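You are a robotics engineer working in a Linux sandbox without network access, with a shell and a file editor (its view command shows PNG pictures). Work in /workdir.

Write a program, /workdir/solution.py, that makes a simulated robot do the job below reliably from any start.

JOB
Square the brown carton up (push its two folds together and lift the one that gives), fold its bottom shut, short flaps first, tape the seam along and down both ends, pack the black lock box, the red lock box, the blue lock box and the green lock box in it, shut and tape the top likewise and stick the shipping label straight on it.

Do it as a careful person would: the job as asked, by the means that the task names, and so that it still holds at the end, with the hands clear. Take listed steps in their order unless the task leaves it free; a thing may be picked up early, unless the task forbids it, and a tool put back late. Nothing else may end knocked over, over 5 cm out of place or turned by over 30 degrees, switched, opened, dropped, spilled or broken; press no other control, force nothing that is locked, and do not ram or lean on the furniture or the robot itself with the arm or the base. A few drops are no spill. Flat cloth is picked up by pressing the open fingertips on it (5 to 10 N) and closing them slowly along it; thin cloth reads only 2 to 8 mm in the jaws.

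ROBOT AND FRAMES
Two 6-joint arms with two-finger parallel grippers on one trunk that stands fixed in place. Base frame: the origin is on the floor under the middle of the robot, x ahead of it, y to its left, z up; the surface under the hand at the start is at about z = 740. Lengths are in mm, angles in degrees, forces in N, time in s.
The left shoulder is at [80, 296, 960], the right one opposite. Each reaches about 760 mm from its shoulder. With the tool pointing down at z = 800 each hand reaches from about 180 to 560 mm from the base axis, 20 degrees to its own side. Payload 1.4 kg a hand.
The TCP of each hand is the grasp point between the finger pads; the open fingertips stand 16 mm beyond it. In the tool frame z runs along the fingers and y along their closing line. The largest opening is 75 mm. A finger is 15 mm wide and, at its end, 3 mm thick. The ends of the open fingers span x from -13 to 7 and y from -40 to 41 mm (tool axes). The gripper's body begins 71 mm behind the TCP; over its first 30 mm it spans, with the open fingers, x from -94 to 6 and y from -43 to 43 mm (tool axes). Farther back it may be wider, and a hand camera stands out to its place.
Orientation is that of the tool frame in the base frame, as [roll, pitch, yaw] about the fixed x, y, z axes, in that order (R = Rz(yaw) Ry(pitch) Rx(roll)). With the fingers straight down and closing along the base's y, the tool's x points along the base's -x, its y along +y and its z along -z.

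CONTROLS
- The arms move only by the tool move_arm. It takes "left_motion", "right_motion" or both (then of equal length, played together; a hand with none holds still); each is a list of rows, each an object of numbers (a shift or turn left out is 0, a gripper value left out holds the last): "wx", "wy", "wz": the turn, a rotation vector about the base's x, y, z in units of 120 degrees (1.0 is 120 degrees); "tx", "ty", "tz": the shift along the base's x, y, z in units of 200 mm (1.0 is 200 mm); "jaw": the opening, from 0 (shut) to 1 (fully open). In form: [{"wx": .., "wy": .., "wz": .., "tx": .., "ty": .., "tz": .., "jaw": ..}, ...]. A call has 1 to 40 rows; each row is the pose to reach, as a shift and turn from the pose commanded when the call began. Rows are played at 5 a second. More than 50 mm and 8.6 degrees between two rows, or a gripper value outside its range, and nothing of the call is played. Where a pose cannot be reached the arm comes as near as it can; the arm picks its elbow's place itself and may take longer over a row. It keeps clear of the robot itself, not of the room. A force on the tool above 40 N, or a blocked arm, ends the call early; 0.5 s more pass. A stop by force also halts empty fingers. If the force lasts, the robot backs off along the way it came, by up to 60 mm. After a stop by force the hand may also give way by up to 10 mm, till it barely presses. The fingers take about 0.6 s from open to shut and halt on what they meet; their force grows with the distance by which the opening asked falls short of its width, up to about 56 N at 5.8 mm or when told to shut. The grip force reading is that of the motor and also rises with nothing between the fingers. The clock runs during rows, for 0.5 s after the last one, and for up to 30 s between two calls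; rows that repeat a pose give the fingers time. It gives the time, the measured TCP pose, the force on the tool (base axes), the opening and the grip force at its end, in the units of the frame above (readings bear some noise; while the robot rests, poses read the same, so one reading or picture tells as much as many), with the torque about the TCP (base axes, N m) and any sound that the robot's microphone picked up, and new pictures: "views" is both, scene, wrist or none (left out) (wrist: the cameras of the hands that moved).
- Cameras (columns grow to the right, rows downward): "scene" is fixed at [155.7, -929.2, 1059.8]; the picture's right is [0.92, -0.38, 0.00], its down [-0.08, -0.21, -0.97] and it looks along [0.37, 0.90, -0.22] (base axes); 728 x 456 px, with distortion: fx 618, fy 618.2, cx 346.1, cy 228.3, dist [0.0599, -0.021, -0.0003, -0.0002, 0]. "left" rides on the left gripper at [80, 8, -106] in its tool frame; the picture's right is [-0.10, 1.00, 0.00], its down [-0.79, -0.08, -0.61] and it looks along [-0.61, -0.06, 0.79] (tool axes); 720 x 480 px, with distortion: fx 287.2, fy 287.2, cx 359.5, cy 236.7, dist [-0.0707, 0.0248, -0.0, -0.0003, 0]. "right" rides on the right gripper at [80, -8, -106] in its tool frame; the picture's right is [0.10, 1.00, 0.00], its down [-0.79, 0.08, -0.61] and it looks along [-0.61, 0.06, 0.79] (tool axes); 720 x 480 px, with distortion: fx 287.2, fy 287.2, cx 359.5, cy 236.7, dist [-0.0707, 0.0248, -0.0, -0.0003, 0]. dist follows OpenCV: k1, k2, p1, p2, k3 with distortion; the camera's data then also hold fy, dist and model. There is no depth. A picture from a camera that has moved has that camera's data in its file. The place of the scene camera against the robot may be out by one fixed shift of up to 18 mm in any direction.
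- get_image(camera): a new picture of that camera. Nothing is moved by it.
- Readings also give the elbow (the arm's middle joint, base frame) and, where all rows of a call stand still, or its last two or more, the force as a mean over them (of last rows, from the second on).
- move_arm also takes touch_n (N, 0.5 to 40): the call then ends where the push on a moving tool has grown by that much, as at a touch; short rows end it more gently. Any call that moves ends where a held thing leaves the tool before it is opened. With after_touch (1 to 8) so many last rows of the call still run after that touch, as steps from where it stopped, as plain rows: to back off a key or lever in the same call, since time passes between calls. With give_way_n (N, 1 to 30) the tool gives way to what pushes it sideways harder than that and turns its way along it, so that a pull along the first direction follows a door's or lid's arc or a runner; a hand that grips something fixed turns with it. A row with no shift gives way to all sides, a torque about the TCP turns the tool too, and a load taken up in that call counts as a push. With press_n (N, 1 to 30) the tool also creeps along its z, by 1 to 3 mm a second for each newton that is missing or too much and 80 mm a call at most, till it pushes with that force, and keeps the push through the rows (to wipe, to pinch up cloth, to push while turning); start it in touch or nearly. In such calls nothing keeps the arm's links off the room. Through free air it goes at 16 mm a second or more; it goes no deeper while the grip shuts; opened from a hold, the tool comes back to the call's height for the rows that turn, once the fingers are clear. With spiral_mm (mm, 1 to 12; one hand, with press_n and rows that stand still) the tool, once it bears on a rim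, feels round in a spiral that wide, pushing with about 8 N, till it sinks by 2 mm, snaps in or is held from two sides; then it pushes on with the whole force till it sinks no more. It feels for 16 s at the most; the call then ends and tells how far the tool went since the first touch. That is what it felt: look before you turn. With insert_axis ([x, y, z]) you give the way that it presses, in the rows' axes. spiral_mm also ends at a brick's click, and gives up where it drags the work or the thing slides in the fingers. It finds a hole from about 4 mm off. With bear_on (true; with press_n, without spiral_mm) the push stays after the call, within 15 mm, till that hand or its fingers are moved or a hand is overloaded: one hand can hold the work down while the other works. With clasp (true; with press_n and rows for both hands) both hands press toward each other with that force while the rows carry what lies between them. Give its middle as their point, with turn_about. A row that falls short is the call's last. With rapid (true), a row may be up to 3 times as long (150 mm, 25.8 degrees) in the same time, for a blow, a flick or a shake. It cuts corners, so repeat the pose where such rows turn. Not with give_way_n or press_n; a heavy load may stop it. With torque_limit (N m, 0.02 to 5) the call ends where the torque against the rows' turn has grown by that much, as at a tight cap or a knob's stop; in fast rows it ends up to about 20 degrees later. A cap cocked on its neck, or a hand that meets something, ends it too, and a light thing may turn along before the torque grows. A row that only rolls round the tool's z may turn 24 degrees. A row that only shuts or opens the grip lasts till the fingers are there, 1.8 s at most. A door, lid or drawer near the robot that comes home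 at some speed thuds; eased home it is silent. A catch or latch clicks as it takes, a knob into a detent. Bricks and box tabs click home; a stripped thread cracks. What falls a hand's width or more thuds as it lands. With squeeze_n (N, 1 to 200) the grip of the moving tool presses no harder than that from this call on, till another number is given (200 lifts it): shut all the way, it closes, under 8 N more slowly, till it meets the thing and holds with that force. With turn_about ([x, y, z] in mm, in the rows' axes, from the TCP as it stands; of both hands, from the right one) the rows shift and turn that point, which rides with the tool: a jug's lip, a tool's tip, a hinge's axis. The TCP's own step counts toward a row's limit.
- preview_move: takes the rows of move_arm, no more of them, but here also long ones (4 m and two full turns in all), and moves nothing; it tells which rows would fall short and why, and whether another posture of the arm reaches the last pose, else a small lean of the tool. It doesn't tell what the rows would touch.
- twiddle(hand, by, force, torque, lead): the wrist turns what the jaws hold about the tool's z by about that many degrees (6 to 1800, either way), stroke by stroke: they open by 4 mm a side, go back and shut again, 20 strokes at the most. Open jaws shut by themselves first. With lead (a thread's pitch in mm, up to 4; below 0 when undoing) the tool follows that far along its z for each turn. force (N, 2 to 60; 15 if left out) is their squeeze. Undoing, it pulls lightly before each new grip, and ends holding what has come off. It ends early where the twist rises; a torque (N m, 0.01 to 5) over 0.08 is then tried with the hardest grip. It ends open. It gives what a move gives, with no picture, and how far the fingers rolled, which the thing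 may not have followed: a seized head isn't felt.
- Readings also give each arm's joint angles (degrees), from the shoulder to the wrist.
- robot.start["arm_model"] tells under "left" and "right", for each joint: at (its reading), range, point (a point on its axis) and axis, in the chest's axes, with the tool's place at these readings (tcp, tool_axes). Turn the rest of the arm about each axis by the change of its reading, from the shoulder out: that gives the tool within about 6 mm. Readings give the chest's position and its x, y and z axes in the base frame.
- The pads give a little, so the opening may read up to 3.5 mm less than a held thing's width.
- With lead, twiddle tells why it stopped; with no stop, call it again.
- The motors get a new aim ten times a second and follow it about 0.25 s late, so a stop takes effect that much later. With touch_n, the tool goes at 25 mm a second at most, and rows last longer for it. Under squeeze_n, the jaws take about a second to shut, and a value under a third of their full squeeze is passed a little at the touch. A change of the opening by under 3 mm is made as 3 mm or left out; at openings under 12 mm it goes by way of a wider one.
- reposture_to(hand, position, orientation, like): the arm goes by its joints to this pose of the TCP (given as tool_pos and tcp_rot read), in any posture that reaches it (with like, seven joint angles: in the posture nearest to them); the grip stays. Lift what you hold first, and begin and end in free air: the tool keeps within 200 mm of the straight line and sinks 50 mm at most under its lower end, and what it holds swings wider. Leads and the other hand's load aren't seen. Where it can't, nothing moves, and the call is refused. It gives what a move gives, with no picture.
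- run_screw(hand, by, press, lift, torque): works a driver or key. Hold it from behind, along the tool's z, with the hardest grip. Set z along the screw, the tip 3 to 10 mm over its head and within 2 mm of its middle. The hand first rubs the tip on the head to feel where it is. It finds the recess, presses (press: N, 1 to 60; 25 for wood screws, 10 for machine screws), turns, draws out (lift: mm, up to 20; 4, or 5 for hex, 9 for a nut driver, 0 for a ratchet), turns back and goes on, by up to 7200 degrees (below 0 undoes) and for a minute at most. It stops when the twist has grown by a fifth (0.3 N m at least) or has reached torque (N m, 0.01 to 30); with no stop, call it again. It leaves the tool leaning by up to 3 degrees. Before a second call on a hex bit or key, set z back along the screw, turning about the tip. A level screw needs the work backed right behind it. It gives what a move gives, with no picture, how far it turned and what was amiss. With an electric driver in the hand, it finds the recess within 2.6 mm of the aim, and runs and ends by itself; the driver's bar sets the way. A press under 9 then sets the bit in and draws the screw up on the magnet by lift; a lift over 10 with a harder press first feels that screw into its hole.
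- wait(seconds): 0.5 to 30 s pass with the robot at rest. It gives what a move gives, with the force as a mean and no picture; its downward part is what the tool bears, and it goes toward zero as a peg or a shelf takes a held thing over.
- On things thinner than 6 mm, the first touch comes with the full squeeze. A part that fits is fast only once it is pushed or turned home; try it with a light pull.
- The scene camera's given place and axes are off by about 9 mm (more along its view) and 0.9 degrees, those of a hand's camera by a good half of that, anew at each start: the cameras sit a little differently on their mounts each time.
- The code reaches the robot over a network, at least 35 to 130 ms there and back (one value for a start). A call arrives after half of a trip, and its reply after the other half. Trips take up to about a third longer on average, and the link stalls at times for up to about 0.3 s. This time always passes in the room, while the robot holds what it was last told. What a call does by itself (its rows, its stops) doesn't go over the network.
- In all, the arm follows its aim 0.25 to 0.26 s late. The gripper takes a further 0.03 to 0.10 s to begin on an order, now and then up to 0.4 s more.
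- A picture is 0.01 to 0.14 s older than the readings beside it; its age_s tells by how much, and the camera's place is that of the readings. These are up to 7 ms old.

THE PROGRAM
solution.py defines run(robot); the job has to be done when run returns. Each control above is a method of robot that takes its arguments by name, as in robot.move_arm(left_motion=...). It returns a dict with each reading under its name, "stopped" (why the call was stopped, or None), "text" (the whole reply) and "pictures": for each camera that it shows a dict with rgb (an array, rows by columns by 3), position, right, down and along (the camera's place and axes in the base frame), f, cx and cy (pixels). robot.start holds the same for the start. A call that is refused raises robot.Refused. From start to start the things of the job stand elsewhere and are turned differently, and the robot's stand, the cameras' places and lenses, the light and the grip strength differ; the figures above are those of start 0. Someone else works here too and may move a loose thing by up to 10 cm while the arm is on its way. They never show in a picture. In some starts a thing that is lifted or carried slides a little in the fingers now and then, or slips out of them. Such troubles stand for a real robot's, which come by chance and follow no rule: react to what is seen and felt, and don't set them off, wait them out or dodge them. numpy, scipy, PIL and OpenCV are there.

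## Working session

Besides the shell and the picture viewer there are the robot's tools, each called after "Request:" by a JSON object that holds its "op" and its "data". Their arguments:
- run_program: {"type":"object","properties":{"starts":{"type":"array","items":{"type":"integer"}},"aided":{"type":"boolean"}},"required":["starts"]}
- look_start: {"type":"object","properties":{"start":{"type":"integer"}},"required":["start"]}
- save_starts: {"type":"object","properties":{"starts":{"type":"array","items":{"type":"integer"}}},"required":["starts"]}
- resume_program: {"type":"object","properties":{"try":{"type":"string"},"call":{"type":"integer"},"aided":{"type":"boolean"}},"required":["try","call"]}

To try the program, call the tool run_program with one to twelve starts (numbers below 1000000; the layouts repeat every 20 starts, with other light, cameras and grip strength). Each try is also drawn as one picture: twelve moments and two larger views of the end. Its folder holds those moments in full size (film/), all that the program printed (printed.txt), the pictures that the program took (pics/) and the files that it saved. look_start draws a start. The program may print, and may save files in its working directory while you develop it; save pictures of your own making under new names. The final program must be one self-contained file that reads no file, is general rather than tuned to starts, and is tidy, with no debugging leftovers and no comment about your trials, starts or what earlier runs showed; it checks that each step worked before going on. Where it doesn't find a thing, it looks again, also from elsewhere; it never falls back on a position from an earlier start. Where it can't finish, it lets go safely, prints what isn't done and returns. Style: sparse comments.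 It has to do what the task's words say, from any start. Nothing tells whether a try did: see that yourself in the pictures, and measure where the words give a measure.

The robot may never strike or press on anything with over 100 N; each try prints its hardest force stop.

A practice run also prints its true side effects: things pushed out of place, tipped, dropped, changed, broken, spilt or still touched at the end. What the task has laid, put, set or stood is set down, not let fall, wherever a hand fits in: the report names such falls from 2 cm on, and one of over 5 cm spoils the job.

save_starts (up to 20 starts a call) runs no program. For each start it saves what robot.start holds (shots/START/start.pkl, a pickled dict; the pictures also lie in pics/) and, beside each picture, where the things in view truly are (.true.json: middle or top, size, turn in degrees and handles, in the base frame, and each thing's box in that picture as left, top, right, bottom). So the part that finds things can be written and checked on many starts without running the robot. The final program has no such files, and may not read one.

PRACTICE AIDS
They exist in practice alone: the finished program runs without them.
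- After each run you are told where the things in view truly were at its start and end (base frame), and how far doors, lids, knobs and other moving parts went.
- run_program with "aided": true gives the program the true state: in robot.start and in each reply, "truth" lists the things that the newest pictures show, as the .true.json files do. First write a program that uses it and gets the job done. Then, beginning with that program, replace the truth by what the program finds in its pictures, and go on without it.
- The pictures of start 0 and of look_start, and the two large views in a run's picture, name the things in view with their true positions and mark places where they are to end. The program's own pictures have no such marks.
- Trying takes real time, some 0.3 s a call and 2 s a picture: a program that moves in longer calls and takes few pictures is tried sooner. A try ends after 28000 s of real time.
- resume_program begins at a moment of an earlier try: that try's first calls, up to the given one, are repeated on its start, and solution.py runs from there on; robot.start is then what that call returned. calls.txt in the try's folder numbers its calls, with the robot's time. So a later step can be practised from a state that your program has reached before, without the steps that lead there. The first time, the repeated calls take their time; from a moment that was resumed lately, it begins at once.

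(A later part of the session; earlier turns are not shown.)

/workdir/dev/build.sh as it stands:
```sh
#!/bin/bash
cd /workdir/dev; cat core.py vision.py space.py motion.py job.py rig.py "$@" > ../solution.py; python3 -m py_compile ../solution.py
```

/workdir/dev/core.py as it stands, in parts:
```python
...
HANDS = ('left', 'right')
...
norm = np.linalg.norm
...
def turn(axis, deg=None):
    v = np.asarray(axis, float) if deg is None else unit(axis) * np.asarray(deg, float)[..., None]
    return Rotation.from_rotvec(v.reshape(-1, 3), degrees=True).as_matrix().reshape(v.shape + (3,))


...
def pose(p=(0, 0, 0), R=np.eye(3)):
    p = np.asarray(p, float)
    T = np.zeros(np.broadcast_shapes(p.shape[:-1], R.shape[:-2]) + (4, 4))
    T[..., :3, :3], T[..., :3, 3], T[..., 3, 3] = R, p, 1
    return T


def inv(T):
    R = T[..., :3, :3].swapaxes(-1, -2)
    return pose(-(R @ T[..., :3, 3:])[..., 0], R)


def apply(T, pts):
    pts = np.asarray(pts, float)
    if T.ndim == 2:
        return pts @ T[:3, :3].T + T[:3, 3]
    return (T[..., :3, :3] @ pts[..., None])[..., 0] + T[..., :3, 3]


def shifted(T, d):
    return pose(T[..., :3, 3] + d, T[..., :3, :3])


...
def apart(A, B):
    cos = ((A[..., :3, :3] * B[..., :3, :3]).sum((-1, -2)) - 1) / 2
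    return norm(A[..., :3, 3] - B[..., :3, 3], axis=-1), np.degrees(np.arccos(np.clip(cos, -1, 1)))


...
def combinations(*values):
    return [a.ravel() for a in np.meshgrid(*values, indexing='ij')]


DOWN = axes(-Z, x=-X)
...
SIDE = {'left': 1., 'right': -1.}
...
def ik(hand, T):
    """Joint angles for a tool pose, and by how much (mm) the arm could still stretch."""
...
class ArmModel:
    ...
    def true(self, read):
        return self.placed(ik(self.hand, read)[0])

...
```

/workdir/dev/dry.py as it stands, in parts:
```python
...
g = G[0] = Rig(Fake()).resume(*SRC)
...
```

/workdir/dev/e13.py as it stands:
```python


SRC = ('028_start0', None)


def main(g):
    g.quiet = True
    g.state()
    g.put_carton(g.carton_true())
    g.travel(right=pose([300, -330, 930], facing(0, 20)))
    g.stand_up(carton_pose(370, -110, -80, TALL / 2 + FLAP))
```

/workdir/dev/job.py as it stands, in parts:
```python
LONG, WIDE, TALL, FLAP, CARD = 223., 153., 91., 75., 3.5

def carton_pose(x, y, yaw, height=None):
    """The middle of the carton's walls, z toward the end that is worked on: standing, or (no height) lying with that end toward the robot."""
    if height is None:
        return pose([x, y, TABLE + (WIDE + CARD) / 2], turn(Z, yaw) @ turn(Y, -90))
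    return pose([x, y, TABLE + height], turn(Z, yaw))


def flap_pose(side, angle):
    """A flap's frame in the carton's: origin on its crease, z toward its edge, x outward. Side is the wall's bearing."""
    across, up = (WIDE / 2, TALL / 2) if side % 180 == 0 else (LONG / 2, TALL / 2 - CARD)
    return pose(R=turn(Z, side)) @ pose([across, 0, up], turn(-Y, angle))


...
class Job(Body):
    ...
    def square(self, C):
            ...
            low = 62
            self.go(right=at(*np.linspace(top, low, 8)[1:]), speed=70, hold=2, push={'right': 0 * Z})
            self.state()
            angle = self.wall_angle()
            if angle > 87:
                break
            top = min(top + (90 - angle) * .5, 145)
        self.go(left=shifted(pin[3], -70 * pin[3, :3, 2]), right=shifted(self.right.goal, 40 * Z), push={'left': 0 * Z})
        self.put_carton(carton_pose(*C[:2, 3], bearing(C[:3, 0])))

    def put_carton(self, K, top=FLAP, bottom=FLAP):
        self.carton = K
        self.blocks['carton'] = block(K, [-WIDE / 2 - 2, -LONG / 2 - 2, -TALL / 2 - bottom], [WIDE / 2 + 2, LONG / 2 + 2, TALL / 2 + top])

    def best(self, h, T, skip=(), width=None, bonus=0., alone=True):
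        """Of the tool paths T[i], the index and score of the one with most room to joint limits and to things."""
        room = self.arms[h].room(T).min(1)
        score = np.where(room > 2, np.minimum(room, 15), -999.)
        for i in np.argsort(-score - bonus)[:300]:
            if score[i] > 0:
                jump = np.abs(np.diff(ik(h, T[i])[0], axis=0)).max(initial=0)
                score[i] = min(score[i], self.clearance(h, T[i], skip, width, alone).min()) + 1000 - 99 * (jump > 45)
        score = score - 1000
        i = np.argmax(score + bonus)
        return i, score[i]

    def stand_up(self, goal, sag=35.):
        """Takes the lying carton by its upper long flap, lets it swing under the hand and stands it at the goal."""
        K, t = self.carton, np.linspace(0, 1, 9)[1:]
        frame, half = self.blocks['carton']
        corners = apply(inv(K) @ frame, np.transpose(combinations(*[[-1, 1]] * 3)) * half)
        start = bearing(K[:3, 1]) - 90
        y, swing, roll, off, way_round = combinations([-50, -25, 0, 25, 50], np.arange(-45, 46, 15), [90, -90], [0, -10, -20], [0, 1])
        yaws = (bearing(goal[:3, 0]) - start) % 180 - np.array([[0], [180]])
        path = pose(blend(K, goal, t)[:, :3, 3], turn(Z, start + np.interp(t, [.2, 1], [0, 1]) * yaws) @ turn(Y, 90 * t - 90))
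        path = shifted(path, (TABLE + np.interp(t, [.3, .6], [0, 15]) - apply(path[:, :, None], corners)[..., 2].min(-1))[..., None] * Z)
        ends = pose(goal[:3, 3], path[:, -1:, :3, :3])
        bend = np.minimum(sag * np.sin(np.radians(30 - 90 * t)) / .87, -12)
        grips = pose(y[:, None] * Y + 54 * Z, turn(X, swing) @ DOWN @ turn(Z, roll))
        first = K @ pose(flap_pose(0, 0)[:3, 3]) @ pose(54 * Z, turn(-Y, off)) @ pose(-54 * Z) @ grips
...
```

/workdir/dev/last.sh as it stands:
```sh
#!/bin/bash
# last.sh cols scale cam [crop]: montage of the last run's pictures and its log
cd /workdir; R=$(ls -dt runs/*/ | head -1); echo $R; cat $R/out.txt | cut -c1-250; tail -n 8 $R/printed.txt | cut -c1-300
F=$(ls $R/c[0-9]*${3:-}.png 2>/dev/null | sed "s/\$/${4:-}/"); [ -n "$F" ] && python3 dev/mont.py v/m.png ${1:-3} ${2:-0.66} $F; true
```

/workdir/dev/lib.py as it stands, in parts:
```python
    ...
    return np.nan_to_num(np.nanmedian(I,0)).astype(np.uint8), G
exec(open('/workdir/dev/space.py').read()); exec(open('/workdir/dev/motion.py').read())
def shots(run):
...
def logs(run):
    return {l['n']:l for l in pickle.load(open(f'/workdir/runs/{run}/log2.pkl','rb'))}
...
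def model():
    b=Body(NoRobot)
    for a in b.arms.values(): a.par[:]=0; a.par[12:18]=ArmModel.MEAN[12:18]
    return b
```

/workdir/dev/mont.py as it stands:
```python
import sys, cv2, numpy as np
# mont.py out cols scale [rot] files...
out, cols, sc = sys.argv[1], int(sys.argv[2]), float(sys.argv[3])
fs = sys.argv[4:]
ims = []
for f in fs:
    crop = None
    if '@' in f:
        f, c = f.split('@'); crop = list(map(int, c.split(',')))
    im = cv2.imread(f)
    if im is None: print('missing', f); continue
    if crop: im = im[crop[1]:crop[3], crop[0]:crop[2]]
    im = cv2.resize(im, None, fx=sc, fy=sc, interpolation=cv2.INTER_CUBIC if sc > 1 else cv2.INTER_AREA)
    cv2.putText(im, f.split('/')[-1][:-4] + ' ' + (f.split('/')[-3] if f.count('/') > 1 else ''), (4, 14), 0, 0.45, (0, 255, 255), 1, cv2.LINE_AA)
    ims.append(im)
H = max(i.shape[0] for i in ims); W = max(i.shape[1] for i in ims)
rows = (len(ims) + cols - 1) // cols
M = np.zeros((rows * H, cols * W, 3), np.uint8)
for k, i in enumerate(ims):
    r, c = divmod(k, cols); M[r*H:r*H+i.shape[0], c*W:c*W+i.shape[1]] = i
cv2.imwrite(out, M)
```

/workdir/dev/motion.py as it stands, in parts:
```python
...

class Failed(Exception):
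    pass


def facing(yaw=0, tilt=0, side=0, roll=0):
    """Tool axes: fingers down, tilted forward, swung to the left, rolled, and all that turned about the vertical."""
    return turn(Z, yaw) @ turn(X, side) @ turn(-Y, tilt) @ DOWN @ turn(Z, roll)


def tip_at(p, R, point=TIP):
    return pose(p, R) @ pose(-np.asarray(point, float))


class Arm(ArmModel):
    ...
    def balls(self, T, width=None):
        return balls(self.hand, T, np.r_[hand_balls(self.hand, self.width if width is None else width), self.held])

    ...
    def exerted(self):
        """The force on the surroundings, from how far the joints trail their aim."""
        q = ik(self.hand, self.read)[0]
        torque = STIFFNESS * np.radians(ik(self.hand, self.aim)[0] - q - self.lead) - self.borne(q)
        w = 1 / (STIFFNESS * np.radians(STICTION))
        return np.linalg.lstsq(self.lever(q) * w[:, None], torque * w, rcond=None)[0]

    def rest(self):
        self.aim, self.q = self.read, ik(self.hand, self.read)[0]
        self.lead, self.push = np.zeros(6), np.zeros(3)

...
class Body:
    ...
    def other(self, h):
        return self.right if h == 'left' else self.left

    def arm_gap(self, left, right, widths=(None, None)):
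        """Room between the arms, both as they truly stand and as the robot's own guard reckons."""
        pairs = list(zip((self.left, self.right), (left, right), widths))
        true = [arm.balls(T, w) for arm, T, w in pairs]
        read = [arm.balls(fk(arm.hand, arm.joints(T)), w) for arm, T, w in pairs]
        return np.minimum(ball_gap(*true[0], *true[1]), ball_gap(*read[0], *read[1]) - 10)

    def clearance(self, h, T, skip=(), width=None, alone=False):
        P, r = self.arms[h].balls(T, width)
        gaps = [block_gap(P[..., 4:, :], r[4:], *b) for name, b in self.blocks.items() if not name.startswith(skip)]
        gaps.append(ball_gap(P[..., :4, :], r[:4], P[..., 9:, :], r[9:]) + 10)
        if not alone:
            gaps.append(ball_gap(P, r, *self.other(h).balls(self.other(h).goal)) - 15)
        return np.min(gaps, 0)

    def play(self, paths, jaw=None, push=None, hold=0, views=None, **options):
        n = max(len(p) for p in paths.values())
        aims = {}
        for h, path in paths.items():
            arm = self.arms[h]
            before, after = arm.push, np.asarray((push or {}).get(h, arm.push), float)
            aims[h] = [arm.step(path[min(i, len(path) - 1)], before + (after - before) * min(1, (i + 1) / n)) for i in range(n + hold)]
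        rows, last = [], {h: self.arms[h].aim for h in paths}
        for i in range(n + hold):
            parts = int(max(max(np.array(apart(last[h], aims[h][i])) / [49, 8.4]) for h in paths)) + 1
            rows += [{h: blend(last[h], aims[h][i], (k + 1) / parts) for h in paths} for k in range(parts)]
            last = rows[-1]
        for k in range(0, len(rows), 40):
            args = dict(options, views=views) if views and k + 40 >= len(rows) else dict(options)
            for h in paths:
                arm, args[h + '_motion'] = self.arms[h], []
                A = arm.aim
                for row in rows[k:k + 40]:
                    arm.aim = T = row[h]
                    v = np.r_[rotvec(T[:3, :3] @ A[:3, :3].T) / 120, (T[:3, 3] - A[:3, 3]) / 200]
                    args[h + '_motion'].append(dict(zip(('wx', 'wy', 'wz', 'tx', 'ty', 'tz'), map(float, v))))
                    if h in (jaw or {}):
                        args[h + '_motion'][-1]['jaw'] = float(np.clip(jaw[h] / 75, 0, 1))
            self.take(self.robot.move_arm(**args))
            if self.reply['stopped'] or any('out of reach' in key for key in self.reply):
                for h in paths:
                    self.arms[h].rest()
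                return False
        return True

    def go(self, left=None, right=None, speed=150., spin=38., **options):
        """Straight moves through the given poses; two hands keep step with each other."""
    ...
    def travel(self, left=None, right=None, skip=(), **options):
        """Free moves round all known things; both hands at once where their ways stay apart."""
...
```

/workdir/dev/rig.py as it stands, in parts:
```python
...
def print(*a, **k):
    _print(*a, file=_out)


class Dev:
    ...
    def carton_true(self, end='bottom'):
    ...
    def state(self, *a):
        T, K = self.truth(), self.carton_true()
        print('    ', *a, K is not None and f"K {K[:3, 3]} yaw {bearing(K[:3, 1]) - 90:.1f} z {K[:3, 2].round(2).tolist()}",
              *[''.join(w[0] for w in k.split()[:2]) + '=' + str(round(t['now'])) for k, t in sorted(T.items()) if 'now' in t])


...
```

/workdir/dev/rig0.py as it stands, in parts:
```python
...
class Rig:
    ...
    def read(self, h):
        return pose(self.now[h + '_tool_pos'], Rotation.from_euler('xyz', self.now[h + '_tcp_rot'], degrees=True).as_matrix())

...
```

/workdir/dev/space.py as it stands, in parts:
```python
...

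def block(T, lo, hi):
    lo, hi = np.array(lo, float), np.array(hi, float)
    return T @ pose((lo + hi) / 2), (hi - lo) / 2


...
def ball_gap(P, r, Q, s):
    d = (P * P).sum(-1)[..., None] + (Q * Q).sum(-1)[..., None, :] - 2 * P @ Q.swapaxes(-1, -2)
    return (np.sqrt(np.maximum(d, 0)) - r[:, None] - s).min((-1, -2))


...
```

View /workdir/v/m.png

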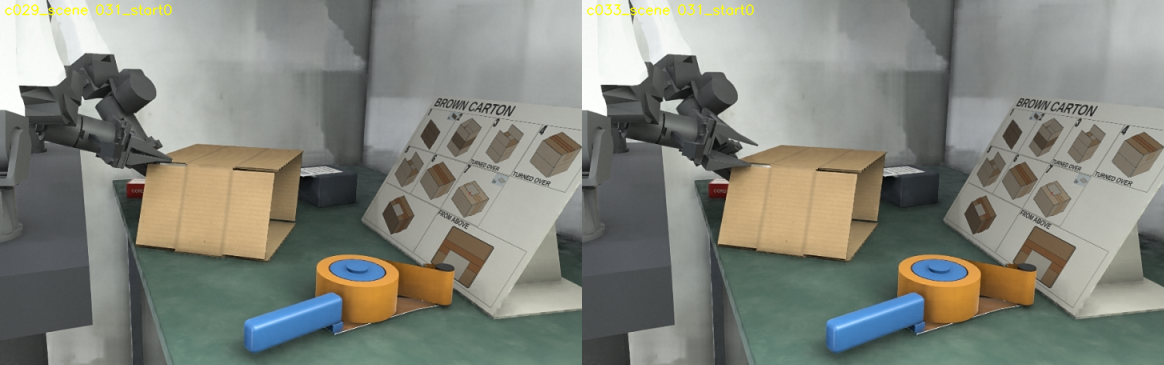

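```bash
cd /workdir/dev; python3 - <<'E'
s=open('motion.py').read()
s=s.replace('''                    self.arms[h].rest()
                return False
        return True
''','''                    self.arms[h].rest()
                raise Stopped(self.reply['stopped'] or 'an arm fell short of its aim')
''')
s=s.replace('''class Failed(Exception):
    pass
''','''class Failed(Exception):
    pass


class Stopped(Failed):
    pass
''')
s+='''
    def park(self, *hands, **options):
        self.travel(**{h: pose([240, 330 * SIDE[h], 990], facing(0, 15)) for h in hands}, **options)
'''
open('motion.py','w').write(s)
E
sed -i "s/g.travel(right=pose.*/g.park(*HANDS)/" e13.py; ./build.sh e13.py; python3 dry.py 24
```

```text
resumed 24 81.9
stand {'left': (np.int64(184), np.float64(-85.09910622420261)), 'right': (np.int64(239), np.float64(14.615358666144289))} right 0 30 -90 -20 [-61.2]
     K [418.7 -88.6 818.7] yaw -18.8 z [-0.95, 0.32, 0.0] bb=0 bt=0 bw=89 fb=0 lb=0 lw=91 rb=0 rt=0 rw=91
     K [418.7 -88.6 818.7] yaw -18.8 z [-0.95, 0.32, 0.0] bb=0 bt=0 bw=89 fb=0 lb=0 lw=91 rb=0 rt=0 rw=91
```

Request:
{"op": "resume_program", "data": {"try": "028_start0", "call": 24, "aided": true}}

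```text
start 0: the program ran to its end; ended at 110 s after 9 calls; force stops 0; side effects: none; picture: runs/032_start0/film.png
truly, at the start (base frame, mm): brown carton middle [415.0, -91.0, 742.0], turned -110.0 degrees; black lock box middle [336.0, 121.0, 758.0], turned -149.0 degrees; brown carton inside top [378.0, -78.0, 818.0], turned -110.0 degrees; red lock box middle [314.0, 288.0, 758.0], turned 158.0 degrees; blue lock box middle [522.0, 112.0, 758.0], turned 165.0 degrees; green lock box middle [478.0, 234.0, 758.0], turned -9.0 degrees; shipping label middle [679.0, 115.0, 815.0], turned -83.0 degrees; brown carton front bottom flap middle [336.0, -63.0, 742.0], turned to 0.0 degrees (shut 90.0, open 0.0); brown carton left bottom flap middle [352.0, -31.0, 748.0], turned to 0.0 degrees (shut 90.0, open 0.0); brown carton back bottom flap middle [286.0, -204.0, 751.0], turned to 0.0 degrees (shut 90.0, open 0.0); brown carton left wall middle [427.0, -58.0, 748.0], turned to 2.0 degrees (shut 90.0, open 0.0); brown carton back wall middle [365.0, -232.0, 751.0], turned to 178.0 degrees (shut 90.0, open 0.0); brown carton right bottom flap middle [278.0, -239.0, 744.0], turned to -0.0 degrees (shut 90.0, open 0.0); brown carton right wall middle [353.0, -266.0, 744.0], turned to 2.0 degrees (shut 90.0, open 0.0); brown carton left top flap middle [502.0, -85.0, 748.0], turned to 0.0 degrees (shut 90.0, open 0.0); brown carton front top flap middle [494.0, -120.0, 742.0], turned to 0.0 degrees (shut 90.0, open 0.0)
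truly, at the end (base frame, mm): brown carton middle [364.0, -14.0, 861.0], turned -171.0 degrees; black lock box middle [336.0, 121.0, 758.0], turned -149.0 degrees; brown carton inside top [376.0, -90.0, 901.0], turned -171.0 degrees; red lock box middle [314.0, 288.0, 758.0], turned 158.0 degrees; shipping label middle [679.0, 115.0, 815.0], turned -83.0 degrees; brown carton back bottom flap middle [376.0, -169.0, 945.0], turned to -1.3 degrees (shut 90.0, open 0.0); brown carton right bottom flap middle [259.0, -108.0, 941.0], turned to -0.0 degrees (shut 90.0, open 0.0); brown carton back wall middle [375.0, -168.0, 861.0], turned to 94.7 degrees (shut 90.0, open 0.0); brown carton left bottom flap middle [480.0, -74.0, 941.0], turned to 0.0 degrees (shut 90.0, open 0.0); brown carton front bottom flap middle [364.0, -15.0, 945.0], turned to 0.2 degrees (shut 90.0, open 0.0); brown carton right wall middle [259.0, -109.0, 861.0], turned to 85.3 degrees (shut 90.0, open 0.0); brown carton left wall middle [480.0, -74.0, 861.0], turned to 85.3 degrees (shut 90.0, open 0.0); brown carton back top flap middle [375.0, -167.0, 778.0], turned to 1.7 degrees (shut 90.0, open 0.0); brown carton right top flap middle [259.0, -108.0, 782.0], turned to -0.0 degrees (shut 90.0, open 0.0); brown carton left top flap middle [480.0, -74.0, 782.0], turned to 0.0 degrees (shut 90.0, open 0.0); brown carton front top flap middle [364.0, -15.0, 778.0], turned to 1.3 degrees (shut 90.0, open 0.0)
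truly, parts that move: brown carton front bottom flap turns from 90 (shut) to 0 (open) degrees: 0 at the start, -0.1 to 0.2 on the way, 0.2 at the end; brown carton left bottom flap turns from 90 (shut) to 0 (open) degrees: 0 at the start, 0 to 0 on the way, 0 at the end; brown carton back bottom flap turns from 90 (shut) to 0 (open) degrees: 0 at the start, -15.3 to 3.3 on the way, -1.3 at the end; brown carton left wall turns from 90 (shut) to 0 (open) degrees: 2 at the start, 2 to 92.5 on the way, 85.3 at the end; brown carton back wall turns from 90 (shut) to 0 (open) degrees: 178 at the start, 87.5 to 178 on the way, 94.7 at the end; brown carton right bottom flap turns from 90 (shut) to 0 (open) degrees: -0 at the start, -0 to -0 on the way, -0 at the end; brown carton right wall turns from 90 (shut) to 0 (open) degrees: 2 at the start, 2 to 92.5 on the way, 85.3 at the end; brown carton left top flap turns from 90 (shut) to 0 (open) degrees: 0 at the start, 0 to 0 on the way, 0 at the end
```

```bash
cd /workdir; dev/last.sh 2 0.8
```

```text
runs/032_start0/
resumed 24 81.9
     K [418.7 -88.6 818.8] yaw -18.7 z [-0.95, 0.32, -0.0] bb=0 bt=0 bw=89 fb=0 lb=0 lt=0 lw=91 rb=0 rt=0 rw=91
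stand {'left': (np.int64(184), np.float64(-85.0736977418054)), 'right': (np.int64(239), np.float64(14.54485597451503))} right 0 30 -90 -20 [-61.3]
     K [419.2 -86.6 818.8] yaw -19.1 z [-0.95, 0.33, -0.0] bb=-15 bt=0 bw=88 fb=0 ft=0 lb=0 lt=0 lw=92 rb=0 rt=0 rw=92
     K [371.2 -98.2 911.5] yaw -82.5 z [0.08, -0.48, 0.87] bb=-4 bt=0 bw=95 fb=0 lb=0 lt=0 lw=85 rb=0 rt=0 rw=85
     K [370.6 -97.8 898.4] yaw -82.5 z [0.08, -0.49, 0.87] bb=-4 bt=0 bw=95 fb=0 lb=0 lt=0 lw=85 rb=0 rt=0 rw=85
     K [369.6 -92.9 868.7] yaw -82.3 z [0.02, -0.11, 0.99] bb=3 bt=3 bw=95 fb=0 lb=0 lt=0 lw=85 rb=0 rt=0 rw=85
     K [369.5 -91.1 861.3] yaw -82.7 z [0.0, -0.0, 1.0] bb=-1 bt=2 bw=95 fb=0 ft=1 lb=0 lt=0 lw=85 rb=0 rt=0 rw=85
```

View /workdir/v/m.png

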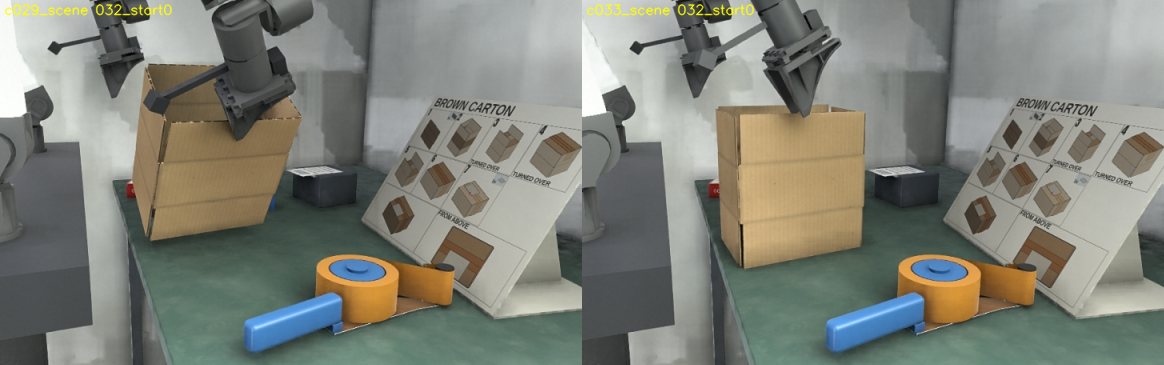

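```bash
cd /workdir/dev; python3 - <<'E'
s=open('job.py').read()
a=s.index("    def put_carton"); b=s.index("    def best")
s=s[:a]+'''    def put_carton(self, K, flaps=(0, 0, 0, 0), below=FLAP):
        self.carton, self.flaps, self.below = K, dict(zip(SIDES, flaps)), below
        self.blocks['carton inside'] = block(K, [-WIDE / 2, -LONG / 2, -TALL / 2 - below], [WIDE / 2, LONG / 2, TALL / 2])
        for side, angle in self.flaps.items():
            half = (LONG if side % 180 == 0 else WIDE) / 2
            self.blocks[f'carton wall {side}'] = block(K @ flap_pose(side, 0), [-2, -half, -TALL - below], [2, half, 0])
            self.blocks[f'carton flap {side:03}'] = block(K @ flap_pose(side, angle), [-2, 2 - half, 0], [2, half - 2, FLAP])

    def outline(self):
        return np.transpose(combinations([-WIDE / 2 - 2, WIDE / 2 + 2], [-LONG / 2 - 2, LONG / 2 + 2], [-TALL / 2 - self.below, TALL / 2 + FLAP]))

    def ranked(self, h, T, skip=(), width=None, bonus=0., alone=True, most=15, count=200):
        """The tool paths T[i] that are within reach and free, best first, with their scores."""
        room = np.minimum(self.arms[h].room(T).min(1), 15)
        steady = np.abs(np.diff(ik(h, T)[0], axis=1)).max((1, 2), initial=0) < 45
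        order = np.argsort(-room - bonus)
        order = order[((room > 2) & steady)[order]]
        found = []
        for k in range(0, min(len(order), 6 * count), 40):
            i = order[k:k + 40]
            gap = self.clearance(h, T[i], skip, width, alone).min(1)
            found += [(min(r, g / most * 15) + b, j) for j, r, g, b in zip(i, room[i], gap, (bonus + 0 * room)[i]) if g > 0]
            if len(found) >= count:
                break
        return sorted(found, reverse=True)

    def pair(self, paths, ranks, widths=(0, 0)):
        """Of two hands' ranked paths, the best two that keep apart."""
        pairs = sorted(((a + b, i, j) for a, i in ranks['left'] for b, j in ranks['right']), reverse=True)
        pairs = np.array(pairs[:60] + pairs[60::max(len(pairs) // 240, 1)]).reshape(-1, 3)
        best = (-999, None, None)
        for k in range(0, len(pairs), 20):
            score, i, j = pairs[k:k + 20].T
            i, j = i.astype(int), j.astype(int)
            gap = self.arm_gap(paths['left'][i], paths['right'][j], widths).min(1)
            score = np.where(gap > 4, score + np.minimum(gap, 20), -999)
            best = max(best, (score.max(), i[score.argmax()], j[score.argmax()]), key=lambda b: b[0])
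        return best

    def on_flap(self, side, angles, along, R, r=55.):
        """Tool poses with the shut fingertips on the outside of a flap."""
        F = self.carton @ flap_pose(side, np.asarray(angles, float))
        return tip_at(apply(F, np.stack(np.broadcast_arrays(6., along, r), -1)), R, [-1.5, 0, 12])

    def fold_pair(self, sides, top):
        angles = np.r_[-22, -22, np.linspace(0, top, 6)]
        inward, sideways, roll, along, change = combinations(np.arange(-40, 41, 10), np.arange(-40, 41, 10), np.arange(0, 360, 30), [-30, 0, 30], [0, .5])
        lean = 1 - change[:, None] * np.clip(angles / top, 0, 1)
        R = turn(Y, inward[:, None] * lean) @ turn(X, sideways[:, None] * lean) @ (DOWN @ turn(Z, roll))[:, None]
        bonus = -np.abs(inward - 10) / 10 - np.abs(sideways) / 10 - np.abs(along) / 20
        options = []
        for order in (sides, sides[::-1]):
            paths, ranks = {}, {}
            for h, side in zip(HANDS, order):
                paths[h] = self.on_flap(side, angles, along[:, None], self.carton[:3, :3] @ turn(Z, side) @ R)
                paths[h][:, 0, 2, 3] += 40
                ranks[h] = self.ranked(h, paths[h], ('carton inside', *(f'carton flap {s:03}' for s in sides)), 0, bonus, count=60)
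            score, i, j = self.pair(paths, ranks)
            print(order, score, len(ranks['left']), len(ranks['right']), [(inward[k], sideways[k], roll[k], along[k], change[k]) for k in (i, j) if k is not None])
            options.append((score, order, i, j))
        score, order, i, j = max(options, key=lambda o: o[0])
        if i is None:
            raise Failed('no room to fold the flaps')

        def at(*angles):
            out = {}
            for h, side, k in zip(HANDS, order, (i, j)):
                lean = 1 - change[k] * np.clip(np.array(angles) / top, 0, 1)
                R = turn(Y, inward[k] * lean) @ turn(X, sideways[k] * lean) @ DOWN @ turn(Z, roll[k])
                out[h] = self.on_flap(side, angles, along[k], self.carton[:3, :3] @ turn(Z, side) @ R)
            return out
        return at

'''+s[b:]
s=s.replace("def carton_pose","SIDES = (0, 90, 180, 270)\n\n\ndef carton_pose",1).replace("3.5\n\n\nSIDES","3.5\nSIDES")
s=s.replace('''        frame, half = self.blocks['carton']
        corners = apply(inv(K) @ frame, np.transpose(combinations(*[[-1, 1]] * 3)) * half)
''','''        corners = self.outline()
''')
s=s.replace("        self.put_carton(carton_pose(*C[:2, 3]","        del self.blocks['carton']\n        self.put_carton(carton_pose(*C[:2, 3]")
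open('job.py','w').write(s)
E
cat > e14.py <<'E'


SRC = ('032_start0', None)


def main(g):
    g.quiet = True
    del g.blocks['carton']
    g.put_carton(g.carton_true())
    at = g.fold_pair((90, 270), 130)
    g.travel(**{h: shifted(T[0], 40 * Z) for h, T in at(-22).items()}, jaw={'left': 0, 'right': 0})
    g.go(**at(-22), speed=80)
    last = -22
    for a, hold in ((0, 0), (20, 0), (40, 0), (0, 0), (60, 0), (90, 0), (20, 0), (90, 50), (20, 0), (115, 0), (40, 0), (115, 25), (40, 0), (130, 0), (40, 0), (130, 25), (40, 0), (40, 50)):
        g.go(**at(*np.linspace(last, a, 6)[1:]), speed=70, hold=1 + hold, views='scene' if hold == 25 else None)
        last = a
        g.state(a, hold, g.left.exerted(), g.right.exerted())
E
./build.sh e14.py; time python3 dry.py 33
```

```text
resumed 33 109.6
(90, 270) -999 44 62 []
(270, 90) 5.762415892937534 60 53 [(np.int64(20), np.int64(10), np.int64(300), np.int64(-30), np.float64(0.0)), (np.int64(-20), np.int64(20), np.int64(270), np.int64(-30)
     40 0 [ 0. -0. -0.] [ 0.  0. -0.] K [369.5 -91.1 861.3] yaw -82.7 z [0.0, -0.0, 1.0] bb=-1 bt=2 bw=95 fb=0 ft=1 lb=0 lt=0 lw=85 rb=0 rt=0 rw=85
     40 50 [ 0. -0. -0.] [ 0.  0. -0.] K [369.5 -91.1 861.3] yaw -82.7 z [0.0, -0.0, 1.0] bb=-1 bt=2 bw=95 fb=0 ft=1 lb=0 lt=0 lw=85 rb=0 rt=0 rw=85
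real	0m4.263s
user	0m4.083s
sys	0m0.283s
```

Request:
{"op": "resume_program", "data": {"try": "032_start0", "call": 33, "aided": true}}

```text
start 0: the program ran to its end; ended at 117 s after 1 calls; force stops 0; side effects: none; picture: runs/033_start0/film.png
truly, at the start (base frame, mm): brown carton middle [415.0, -91.0, 742.0], turned -110.0 degrees; black lock box middle [336.0, 121.0, 758.0], turned -149.0 degrees; brown carton inside top [378.0, -78.0, 818.0], turned -110.0 degrees; red lock box middle [314.0, 288.0, 758.0], turned 158.0 degrees; blue lock box middle [522.0, 112.0, 758.0], turned 165.0 degrees; green lock box middle [478.0, 234.0, 758.0], turned -9.0 degrees; shipping label middle [679.0, 115.0, 815.0], turned -83.0 degrees; brown carton front bottom flap middle [336.0, -63.0, 742.0], turned to 0.0 degrees (shut 90.0, open 0.0); brown carton left bottom flap middle [352.0, -31.0, 748.0], turned to 0.0 degrees (shut 90.0, open 0.0); brown carton back bottom flap middle [286.0, -204.0, 751.0], turned to 0.0 degrees (shut 90.0, open 0.0); brown carton left wall middle [427.0, -58.0, 748.0], turned to 2.0 degrees (shut 90.0, open 0.0); brown carton back wall middle [365.0, -232.0, 751.0], turned to 178.0 degrees (shut 90.0, open 0.0); brown carton right bottom flap middle [278.0, -239.0, 744.0], turned to -0.0 degrees (shut 90.0, open 0.0); brown carton right wall middle [353.0, -266.0, 744.0], turned to 2.0 degrees (shut 90.0, open 0.0); brown carton left top flap middle [502.0, -85.0, 748.0], turned to 0.0 degrees (shut 90.0, open 0.0); brown carton front top flap middle [494.0, -120.0, 742.0], turned to 0.0 degrees (shut 90.0, open 0.0)
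truly, at the end (base frame, mm): brown carton middle [363.0, -17.0, 861.0], turned -170.0 degrees; black lock box middle [336.0, 121.0, 758.0], turned -149.0 degrees; brown carton inside top [376.0, -92.0, 901.0], turned -170.0 degrees; red lock box middle [314.0, 288.0, 758.0], turned 158.0 degrees; blue lock box middle [522.0, 112.0, 758.0], turned 165.0 degrees; green lock box middle [478.0, 234.0, 758.0], turned -9.0 degrees; shipping label middle [679.0, 115.0, 815.0], turned -83.0 degrees; brown carton left bottom flap middle [480.0, -75.0, 941.0], turned to 0.0 degrees (shut 90.0, open 0.0); brown carton right bottom flap middle [260.0, -112.0, 941.0], turned to -0.0 degrees (shut 90.0, open 0.0); brown carton front bottom flap middle [363.0, -17.0, 945.0], turned to 0.2 degrees (shut 90.0, open 0.0); brown carton left wall middle [480.0, -75.0, 861.0], turned to 85.3 degrees (shut 90.0, open 0.0); brown carton back bottom flap middle [377.0, -171.0, 945.0], turned to -1.6 degrees (shut 90.0, open 0.0); brown carton right wall middle [260.0, -112.0, 861.0], turned to 85.3 degrees (shut 90.0, open 0.0); brown carton back wall middle [377.0, -170.0, 861.0], turned to 94.7 degrees (shut 90.0, open 0.0); brown carton left top flap middle [480.0, -75.0, 782.0], turned to 0.0 degrees (shut 90.0, open 0.0); brown carton right top flap middle [260.0, -112.0, 782.0], turned to -0.0 degrees (shut 90.0, open 0.0)
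truly, parts that move: brown carton front bottom flap turns from 90 (shut) to 0 (open) degrees: 0 at the start, -0.1 to 0.2 on the way, 0.2 at the end; brown carton left bottom flap turns from 90 (shut) to 0 (open) degrees: 0 at the start, 0 to 0 on the way, 0 at the end; brown carton back bottom flap turns from 90 (shut) to 0 (open) degrees: 0 at the start, -15.3 to 3.3 on the way, -1.6 at the end; brown carton left wall turns from 90 (shut) to 0 (open) degrees: 2 at the start, 2 to 92.5 on the way, 85.3 at the end; brown carton back wall turns from 90 (shut) to 0 (open) degrees: 178 at the start, 87.5 to 178 on the way, 94.7 at the end; brown carton right bottom flap turns from 90 (shut) to 0 (open) degrees: -0 at the start, -0 to -0 on the way, -0 at the end; brown carton right wall turns from 90 (shut) to 0 (open) degrees: 2 at the start, 2 to 92.5 on the way, 85.3 at the end; brown carton left top flap turns from 90 (shut) to 0 (open) degrees: 0 at the start, 0 to 0 on the way, 0 at the end
```

```bash
cd /workdir; dev/last.sh 2 0.8 | sed 's/np.int64//g; s/z \[0.0, -0.0, 1.0\]//'
```

```text
runs/033_start0/
resumed 33 109.6
(90, 270) -999 44 62 []
(270, 90) 5.762415892937534 60 53 [((20), (10), (300), (-30), np.float64(0.0)), ((-20), (20), (270), (-30), np.float64(0.0))]
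#34 t=116.8 (9) | l [ 262.8  -52.6 1019.2] err [32.1 26.8 31.3] F [-8.9 -2.2 10.7] w 0.0 | r [ 508.2 -102.   989.6] err [-2.9 -0.4  1.5] F [ 0.  -0.1 -0.1] w 0.0 left hand out of reach, approached as far as the arm can: row 16 (row 16: the arm would 
FAILED an arm fell short of its aim
```

View /workdir/v/m.png

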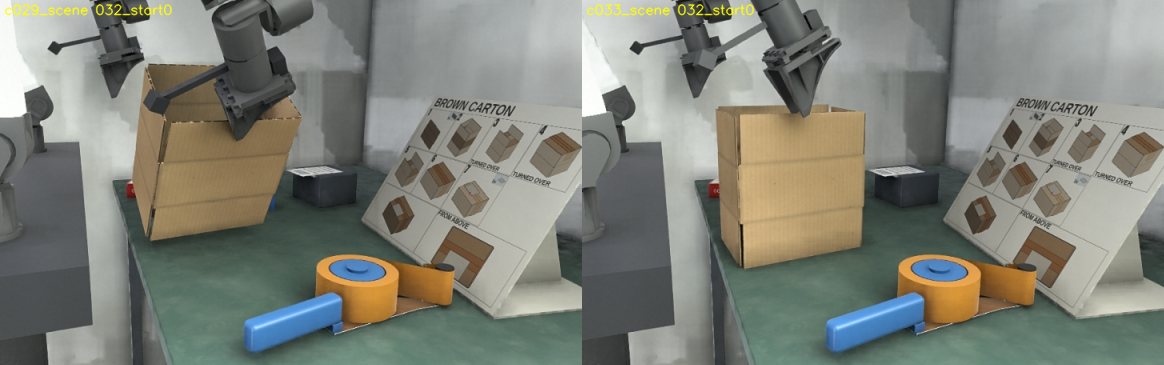

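```bash
cd /workdir; grep -o "left hand out of reach.*" runs/033_start0/out.txt | cut -c1-600; cat > /tmp/a.py <<'E'
exec(open('/workdir/dev/lib.py').read())
L=logs('033_start0')[34]; b=model()
for h in HANDS: b.arms[h].__dict__.update(L['arms'][h])
for key in ('read','aim'):
    (P,r),(Q,s)=[b.arms[h].balls(getattr(b.arms[h],key),0) for h in HANDS]
    D=norm(P[:,None]-Q,axis=-1)-r[:,None]-s
    print(key,[ (i,j,round(D[i,j])) for i,j in zip(*np.unravel_index(np.argsort(D.ravel())[:5],D.shape))], len(P))
    print(ik('left',getattr(b.left,key))[0], ik('right',getattr(b.right,key))[0])
    i,j=np.unravel_index(D.argmin(),D.shape); print(P[i],r[i],Q[j],s[j])
E
python3 /tmp/a.py | sed 's/np.int64//g'
```

```text
left hand out of reach, approached as far as the arm can: row 16 (row 16: the arm would meet the other arm; short by 12.0 mm and 2.0 degrees)
read [((13), (4), 44), ((13), (3), 49), ((11), (4), 50), ((11), (3), 59), ((13), (5), 64)] 93
[ 71.9  18.8  72.4  69.9 105.8 -35.3] [ 22.2  34.2  58.   70.   75.7 -76.5]
[ 198.7 -124.  1219.3] 30.0 [ 264.2 -216.6 1239.5] 41.0
aim [((13), (3), 25), ((11), (3), 32), ((13), (2), 39), ((67), (2), 44), ((11), (2), 50)] 93
[ 77.7  24.1  71.9  68.3 104.8 -38. ] [ 22.4  35.6  56.5  70.8  75.3 -76.8]
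[ 160.  -159.1 1184.3] 30.0 [ 220.4 -233.9 1174.8] 42.0
```

View /workdir/runs/033_start0/film.png

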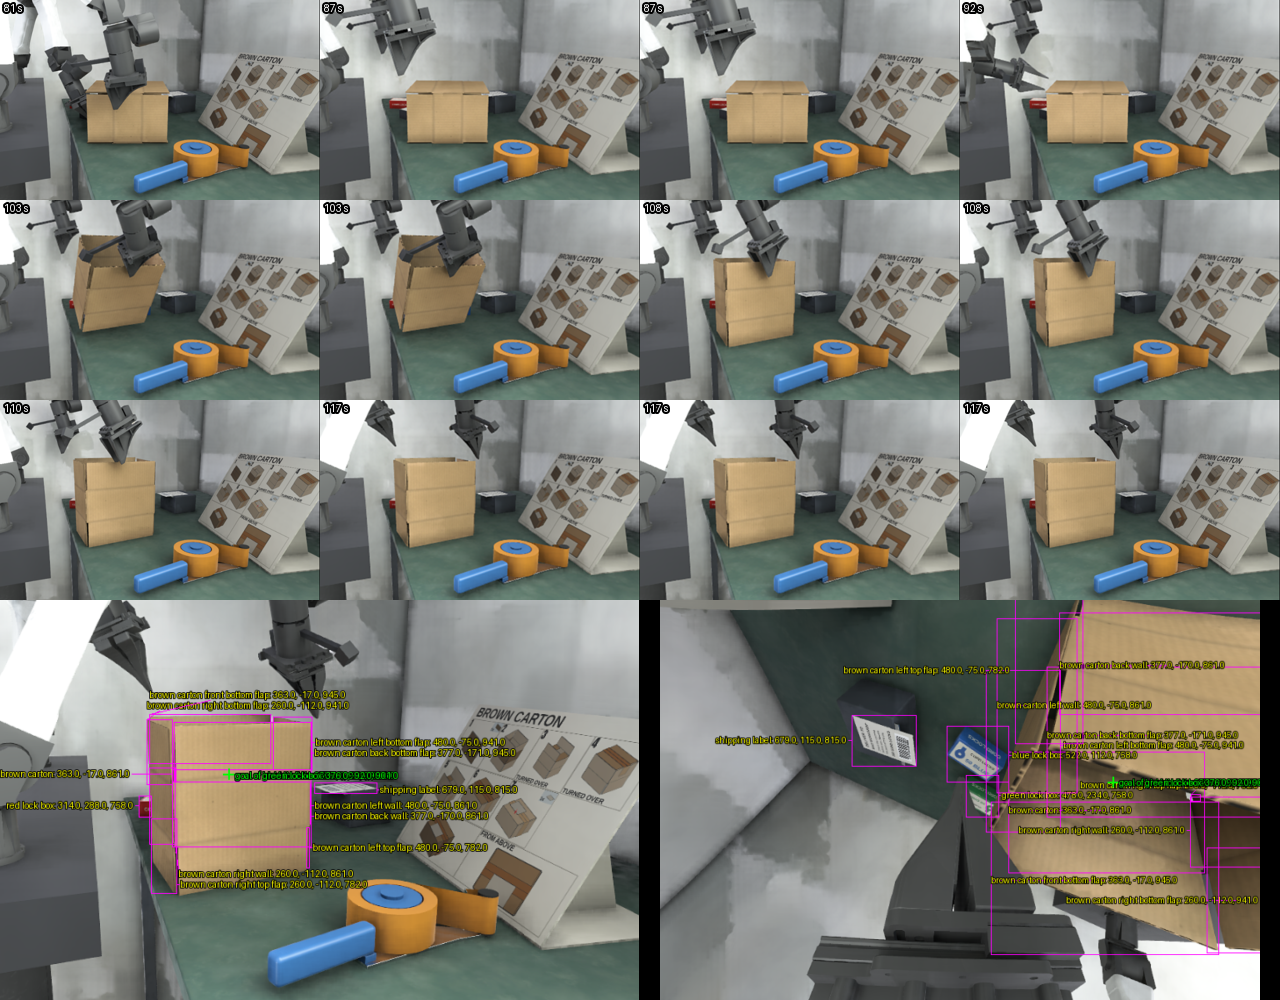

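```bash
cd /workdir/dev; python3 - <<'E'
s=open('motion.py').read()
s=s.replace('''        return np.minimum(ball_gap(*true[0], *true[1]), ball_gap(*read[0], *read[1]) - 10)
''','''        return np.minimum(ball_gap(*true[0], *true[1]), ball_gap(*guarded(*read[0]), *guarded(*read[1])) - 10)
''')
s=s.replace("gaps.append(ball_gap(P, r, *self.other(h).balls(self.other(h).goal)) - 15)","gaps.append(ball_gap(*guarded(P, r), *guarded(*self.other(h).balls(self.other(h).goal))) - 15)")
open('motion.py','w').write(s)
s=open('space.py').read()
s=s.replace('''def block(T''','''def guarded(P, r):
    """The robot's own guard takes the links to be thicker than they are."""
    return P, r + 18 * (np.arange(len(r)) < 14)


def block(T''')
open('space.py','w').write(s)
E
cat > r3.py <<'E'
exec(open('/workdir/dev/lib.py').read())
b=model()
ROLLER=np.array([141.5,-51.5,0])
def gun_at(S,s,z,lean):
    # S: x along travel, z up, origin middle of top
    s,z,lean=np.broadcast_arrays(s,z,lean)
    R=turn(Y,lean.astype(float))@np.array([[0,-1,0],[0,0,1],[-1,0,0.]])
    return S@pose(np.stack([s,0*s,z],-1),R)@pose(-ROLLER)
print(np.linalg.det(np.array([[0,-1,0],[0,0,1],[-1,0,0.]])))
s=[-125,-125,-60,0,60,113,125,125,125]; z=[-60,0,12,12,12,12,0,-60,-60]; lean=[0,0,5,15,35,55,55,55,30]
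for tilt in (0,25,45):
  grip=pose([-70+tilt/2,-19,0],facing(0,tilt))
  print('tilt',tilt,'headings 90..210')
  for x in (320,370,420,470):
    row=[]
    for y in (-40,-100,-160):
      out=[]
      for hd in range(90,211,20):
        m=99
        for top in (906,835):
            T=gun_at(pose([x,y,top],turn(Z,hd)),np.array(s,float),np.array(z,float),lean)@grip
            m=min(m,b.right.room(T).min(), b.clearance('right',T,(),22,True).min())
        out.append('%3d'%m if m>-10 else '  .')
      row.append(''.join(out))
    print(x,' |'.join(row))
E
python3 r3.py
```

```text
1.0
tilt 0 headings 90..210
320   .  .  .  .  .  .  . |  .  .  .  .  .  .  . |  .  .  .  .  .  .  .
370   .  .  .  .  .  .  . |  .  .  .  .  .  .  . |  .  .  .  .  .  .  .
420   .  .  .  .  .  .  . |  .  .  .  .  .  .  . |  .  .  .  .  .  .  .
470   .  .  .  .  .  .  . |  .  .  .  .  .  .  . |  .  .  .  .  .  .  .
tilt 25 headings 90..210
320   .  .  .  .  .  .  . |  .  .  .  .  .  .  . |  .  .  .  .  .  .  .
370   .  .  .  .  .  .  . |  .  .  .  .  .  .  . |  .  .  .  .  .  .  .
420   .  .  .  .  .  .  . |  .  .  .  .  .  .  . |  .  .  .  .  .  .  .
470   .  .  .  .  .  .  . |  .  .  .  .  .  .  . |  .  .  .  .  .  .  .
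tilt 45 headings 90..210
320   .  .  .  .  .  .  . |  .  .  .  .  .  .  . |  .  .  .  .  .  .  .
370   .  .  .  .  .  .  . |  .  .  .  .  .  .  . |  .  .  .  .  .  .  .
420   .  .  .  .  .  .  . |  .  .  .  .  .  .  . |  .  .  .  .  .  .  .
470   .  .  .  .  .  .  . |  .  .  .  .  .  .  . |  .  .  .  .  .  .  .
```

```bash
cd /workdir/dev; cat > r3.py <<'E'
exec(open('/workdir/dev/lib.py').read())
b=model()
ROLLER=np.array([141.5,-51.5,0])
def gun_at(S,s,z,lean):
    s,z,lean=np.broadcast_arrays(s,z,lean)
    R=turn(Y,lean.astype(float))@np.array([[0,-1,0],[0,0,1],[-1,0,0.]])
    return S@pose(np.stack([s,0*s,z],-1),R)@pose(-ROLLER)
s=np.array([-125,-125,-60,0,60,113,125,125,125.]); z=np.array([-60,0,12,12,12,12,0,-60,-60.]); lean=[5,5,10,20,35,52,52,52,35]
HD=np.arange(0,360,15.)
print(' '*14+''.join('%4d'%h for h in HD))
for rev,tilt in ((0,0),(0,30),(0,45),(0,55),(1,0),(1,25),(1,45),(1,-25)):
  grip=pose([-70+tilt/2 if not rev else -35,-19,0],facing(0,tilt,0,180*rev))
  for x,y in ((340,-40),(340,-160),(340,-260),(420,-40),(420,-160),(420,-260),(490,-100),(490,-220)):
    out=[]
    for hd in HD:
        m=99
        for top in (906,835):
            T=gun_at(pose([x,y,top],turn(Z,hd)),s,z,lean)@grip
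            m=min(m,b.right.room(T).min())
            if m>-10: m=min(m,b.clearance('right',T,(),22,True).min())
        out.append('%4d'%m if m>-10 else '   .')
    if any(o.strip()!='.' for o in out): print('%d %3d %d %4d'%(rev,tilt,x,y),''.join(out))
E
python3 r3.py
```

```text
                 0  15  30  45  60  75  90 105 120 135 150 165 180 195 210 225 240 255 270 285 300 315 330 345
1   0 420  -40    .   .   .   .   .   .  10  -2   .   .   .   .   .   .   .   .   .   .   .   .   .   .   .   .
1   0 420 -160    .   .   .   .   .  -4   4  -5   .   .   .   .   .   .   .   .   .   .   .   .   .   .   .   .
1   0 420 -260    .   .   .   .   .  -4  10  -8   .   .   .   .   .   .   .   .   .   .   .   .   .   .   .   .
1   0 490 -100    .   .   .   .   .   .  13  16   3   .   .   .   .   .   .   .   .   .   .   .   .   .   .   .
1   0 490 -220    .   .   .   .  10  11  13   8  -5   .   .   .   .   .   .   .   .   .   .   .   .   .   .   .
1  25 340 -260    .   .   .   .   .   .  13   .   .   .   .   .   .   .   .   .   .   .   .   .   .   .   .   .
1  25 420  -40    .   .   .   .   .   .   .   .  20   1   .   .   .   .   .   .   .   .   .   .   .   .   .   .
1  25 420 -160    .   .   .   .   .   .   .  18  19   0   .   .   .   .   .   .   .   .   .   .   .   .   .   .
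1  25 420 -260    .   .   .   .   .  -9  16  22  17   1   .   .   .   .   .   .   .   .   .   .   .   .   .   .
1  25 490 -100    .   .   .   .   .   .   .  21  30  25  17   .   .   .   .   .   .   .   .   .   .   .   .   .
1  25 490 -220    .   .   .   .   .   .  19  27  36  17   .   .   .   .   .   .   .   .   .   .   .   .   .   .
1  45 340 -160    .   .   .   .   .   .   .   .  -4   .   .   .   .   .   .   .   .   .   .   .   .   .   .   .
1  45 340 -260    .   .   .   .   .   .   .  -6   0   .   .   .   .   .   .   .   .   .   .   .   .   .   .   .
1  45 420  -40    .   .   .   .   .   .   .   .   .   1  -9   .   .   .   .   .   .   .   .   .   .   .   .   .
1  45 420 -160    .   .   .   .   .   .   .   .  11   1  -9   .   .   .   .   .   .   .   .   .   .   .   .   .
1  45 420 -260    .   .   .   .   .   .   .  15  11   1   .   .   .   .   .   .   .   .   .   .   .   .   .   .
1  45 490 -100    .   .   .   .   .   .   .   .   7   0   .   .   .   .   .   .   .   .   .   .   .   .   .   .
1  45 490 -220    .   .   .   .   .   .   .  14  28   .   .   .   .   .   .   .   .   .   .   .   .   .   .   .
```

```bash
cd /workdir/dev; sed -i "s/    at = g.fold_pair((90, 270), 130)/    g.go(right=shifted(g.right.goal, 30 * Z))\n    at = g.fold_pair((90, 270), 130)/" e14.py; ./build.sh e14.py; time python3 dry.py 33 | sed 's/np.int64//g'
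```

```text
resumed 33 109.6
(90, 270) -999 44 62 []
(270, 90) -999 60 53 []
FAILED no room to fold the flaps
(270, 90) -999 60 53 []
FAILED no room to fold the flaps
real	0m2.713s
user	0m2.707s
sys	0m0.174s
```

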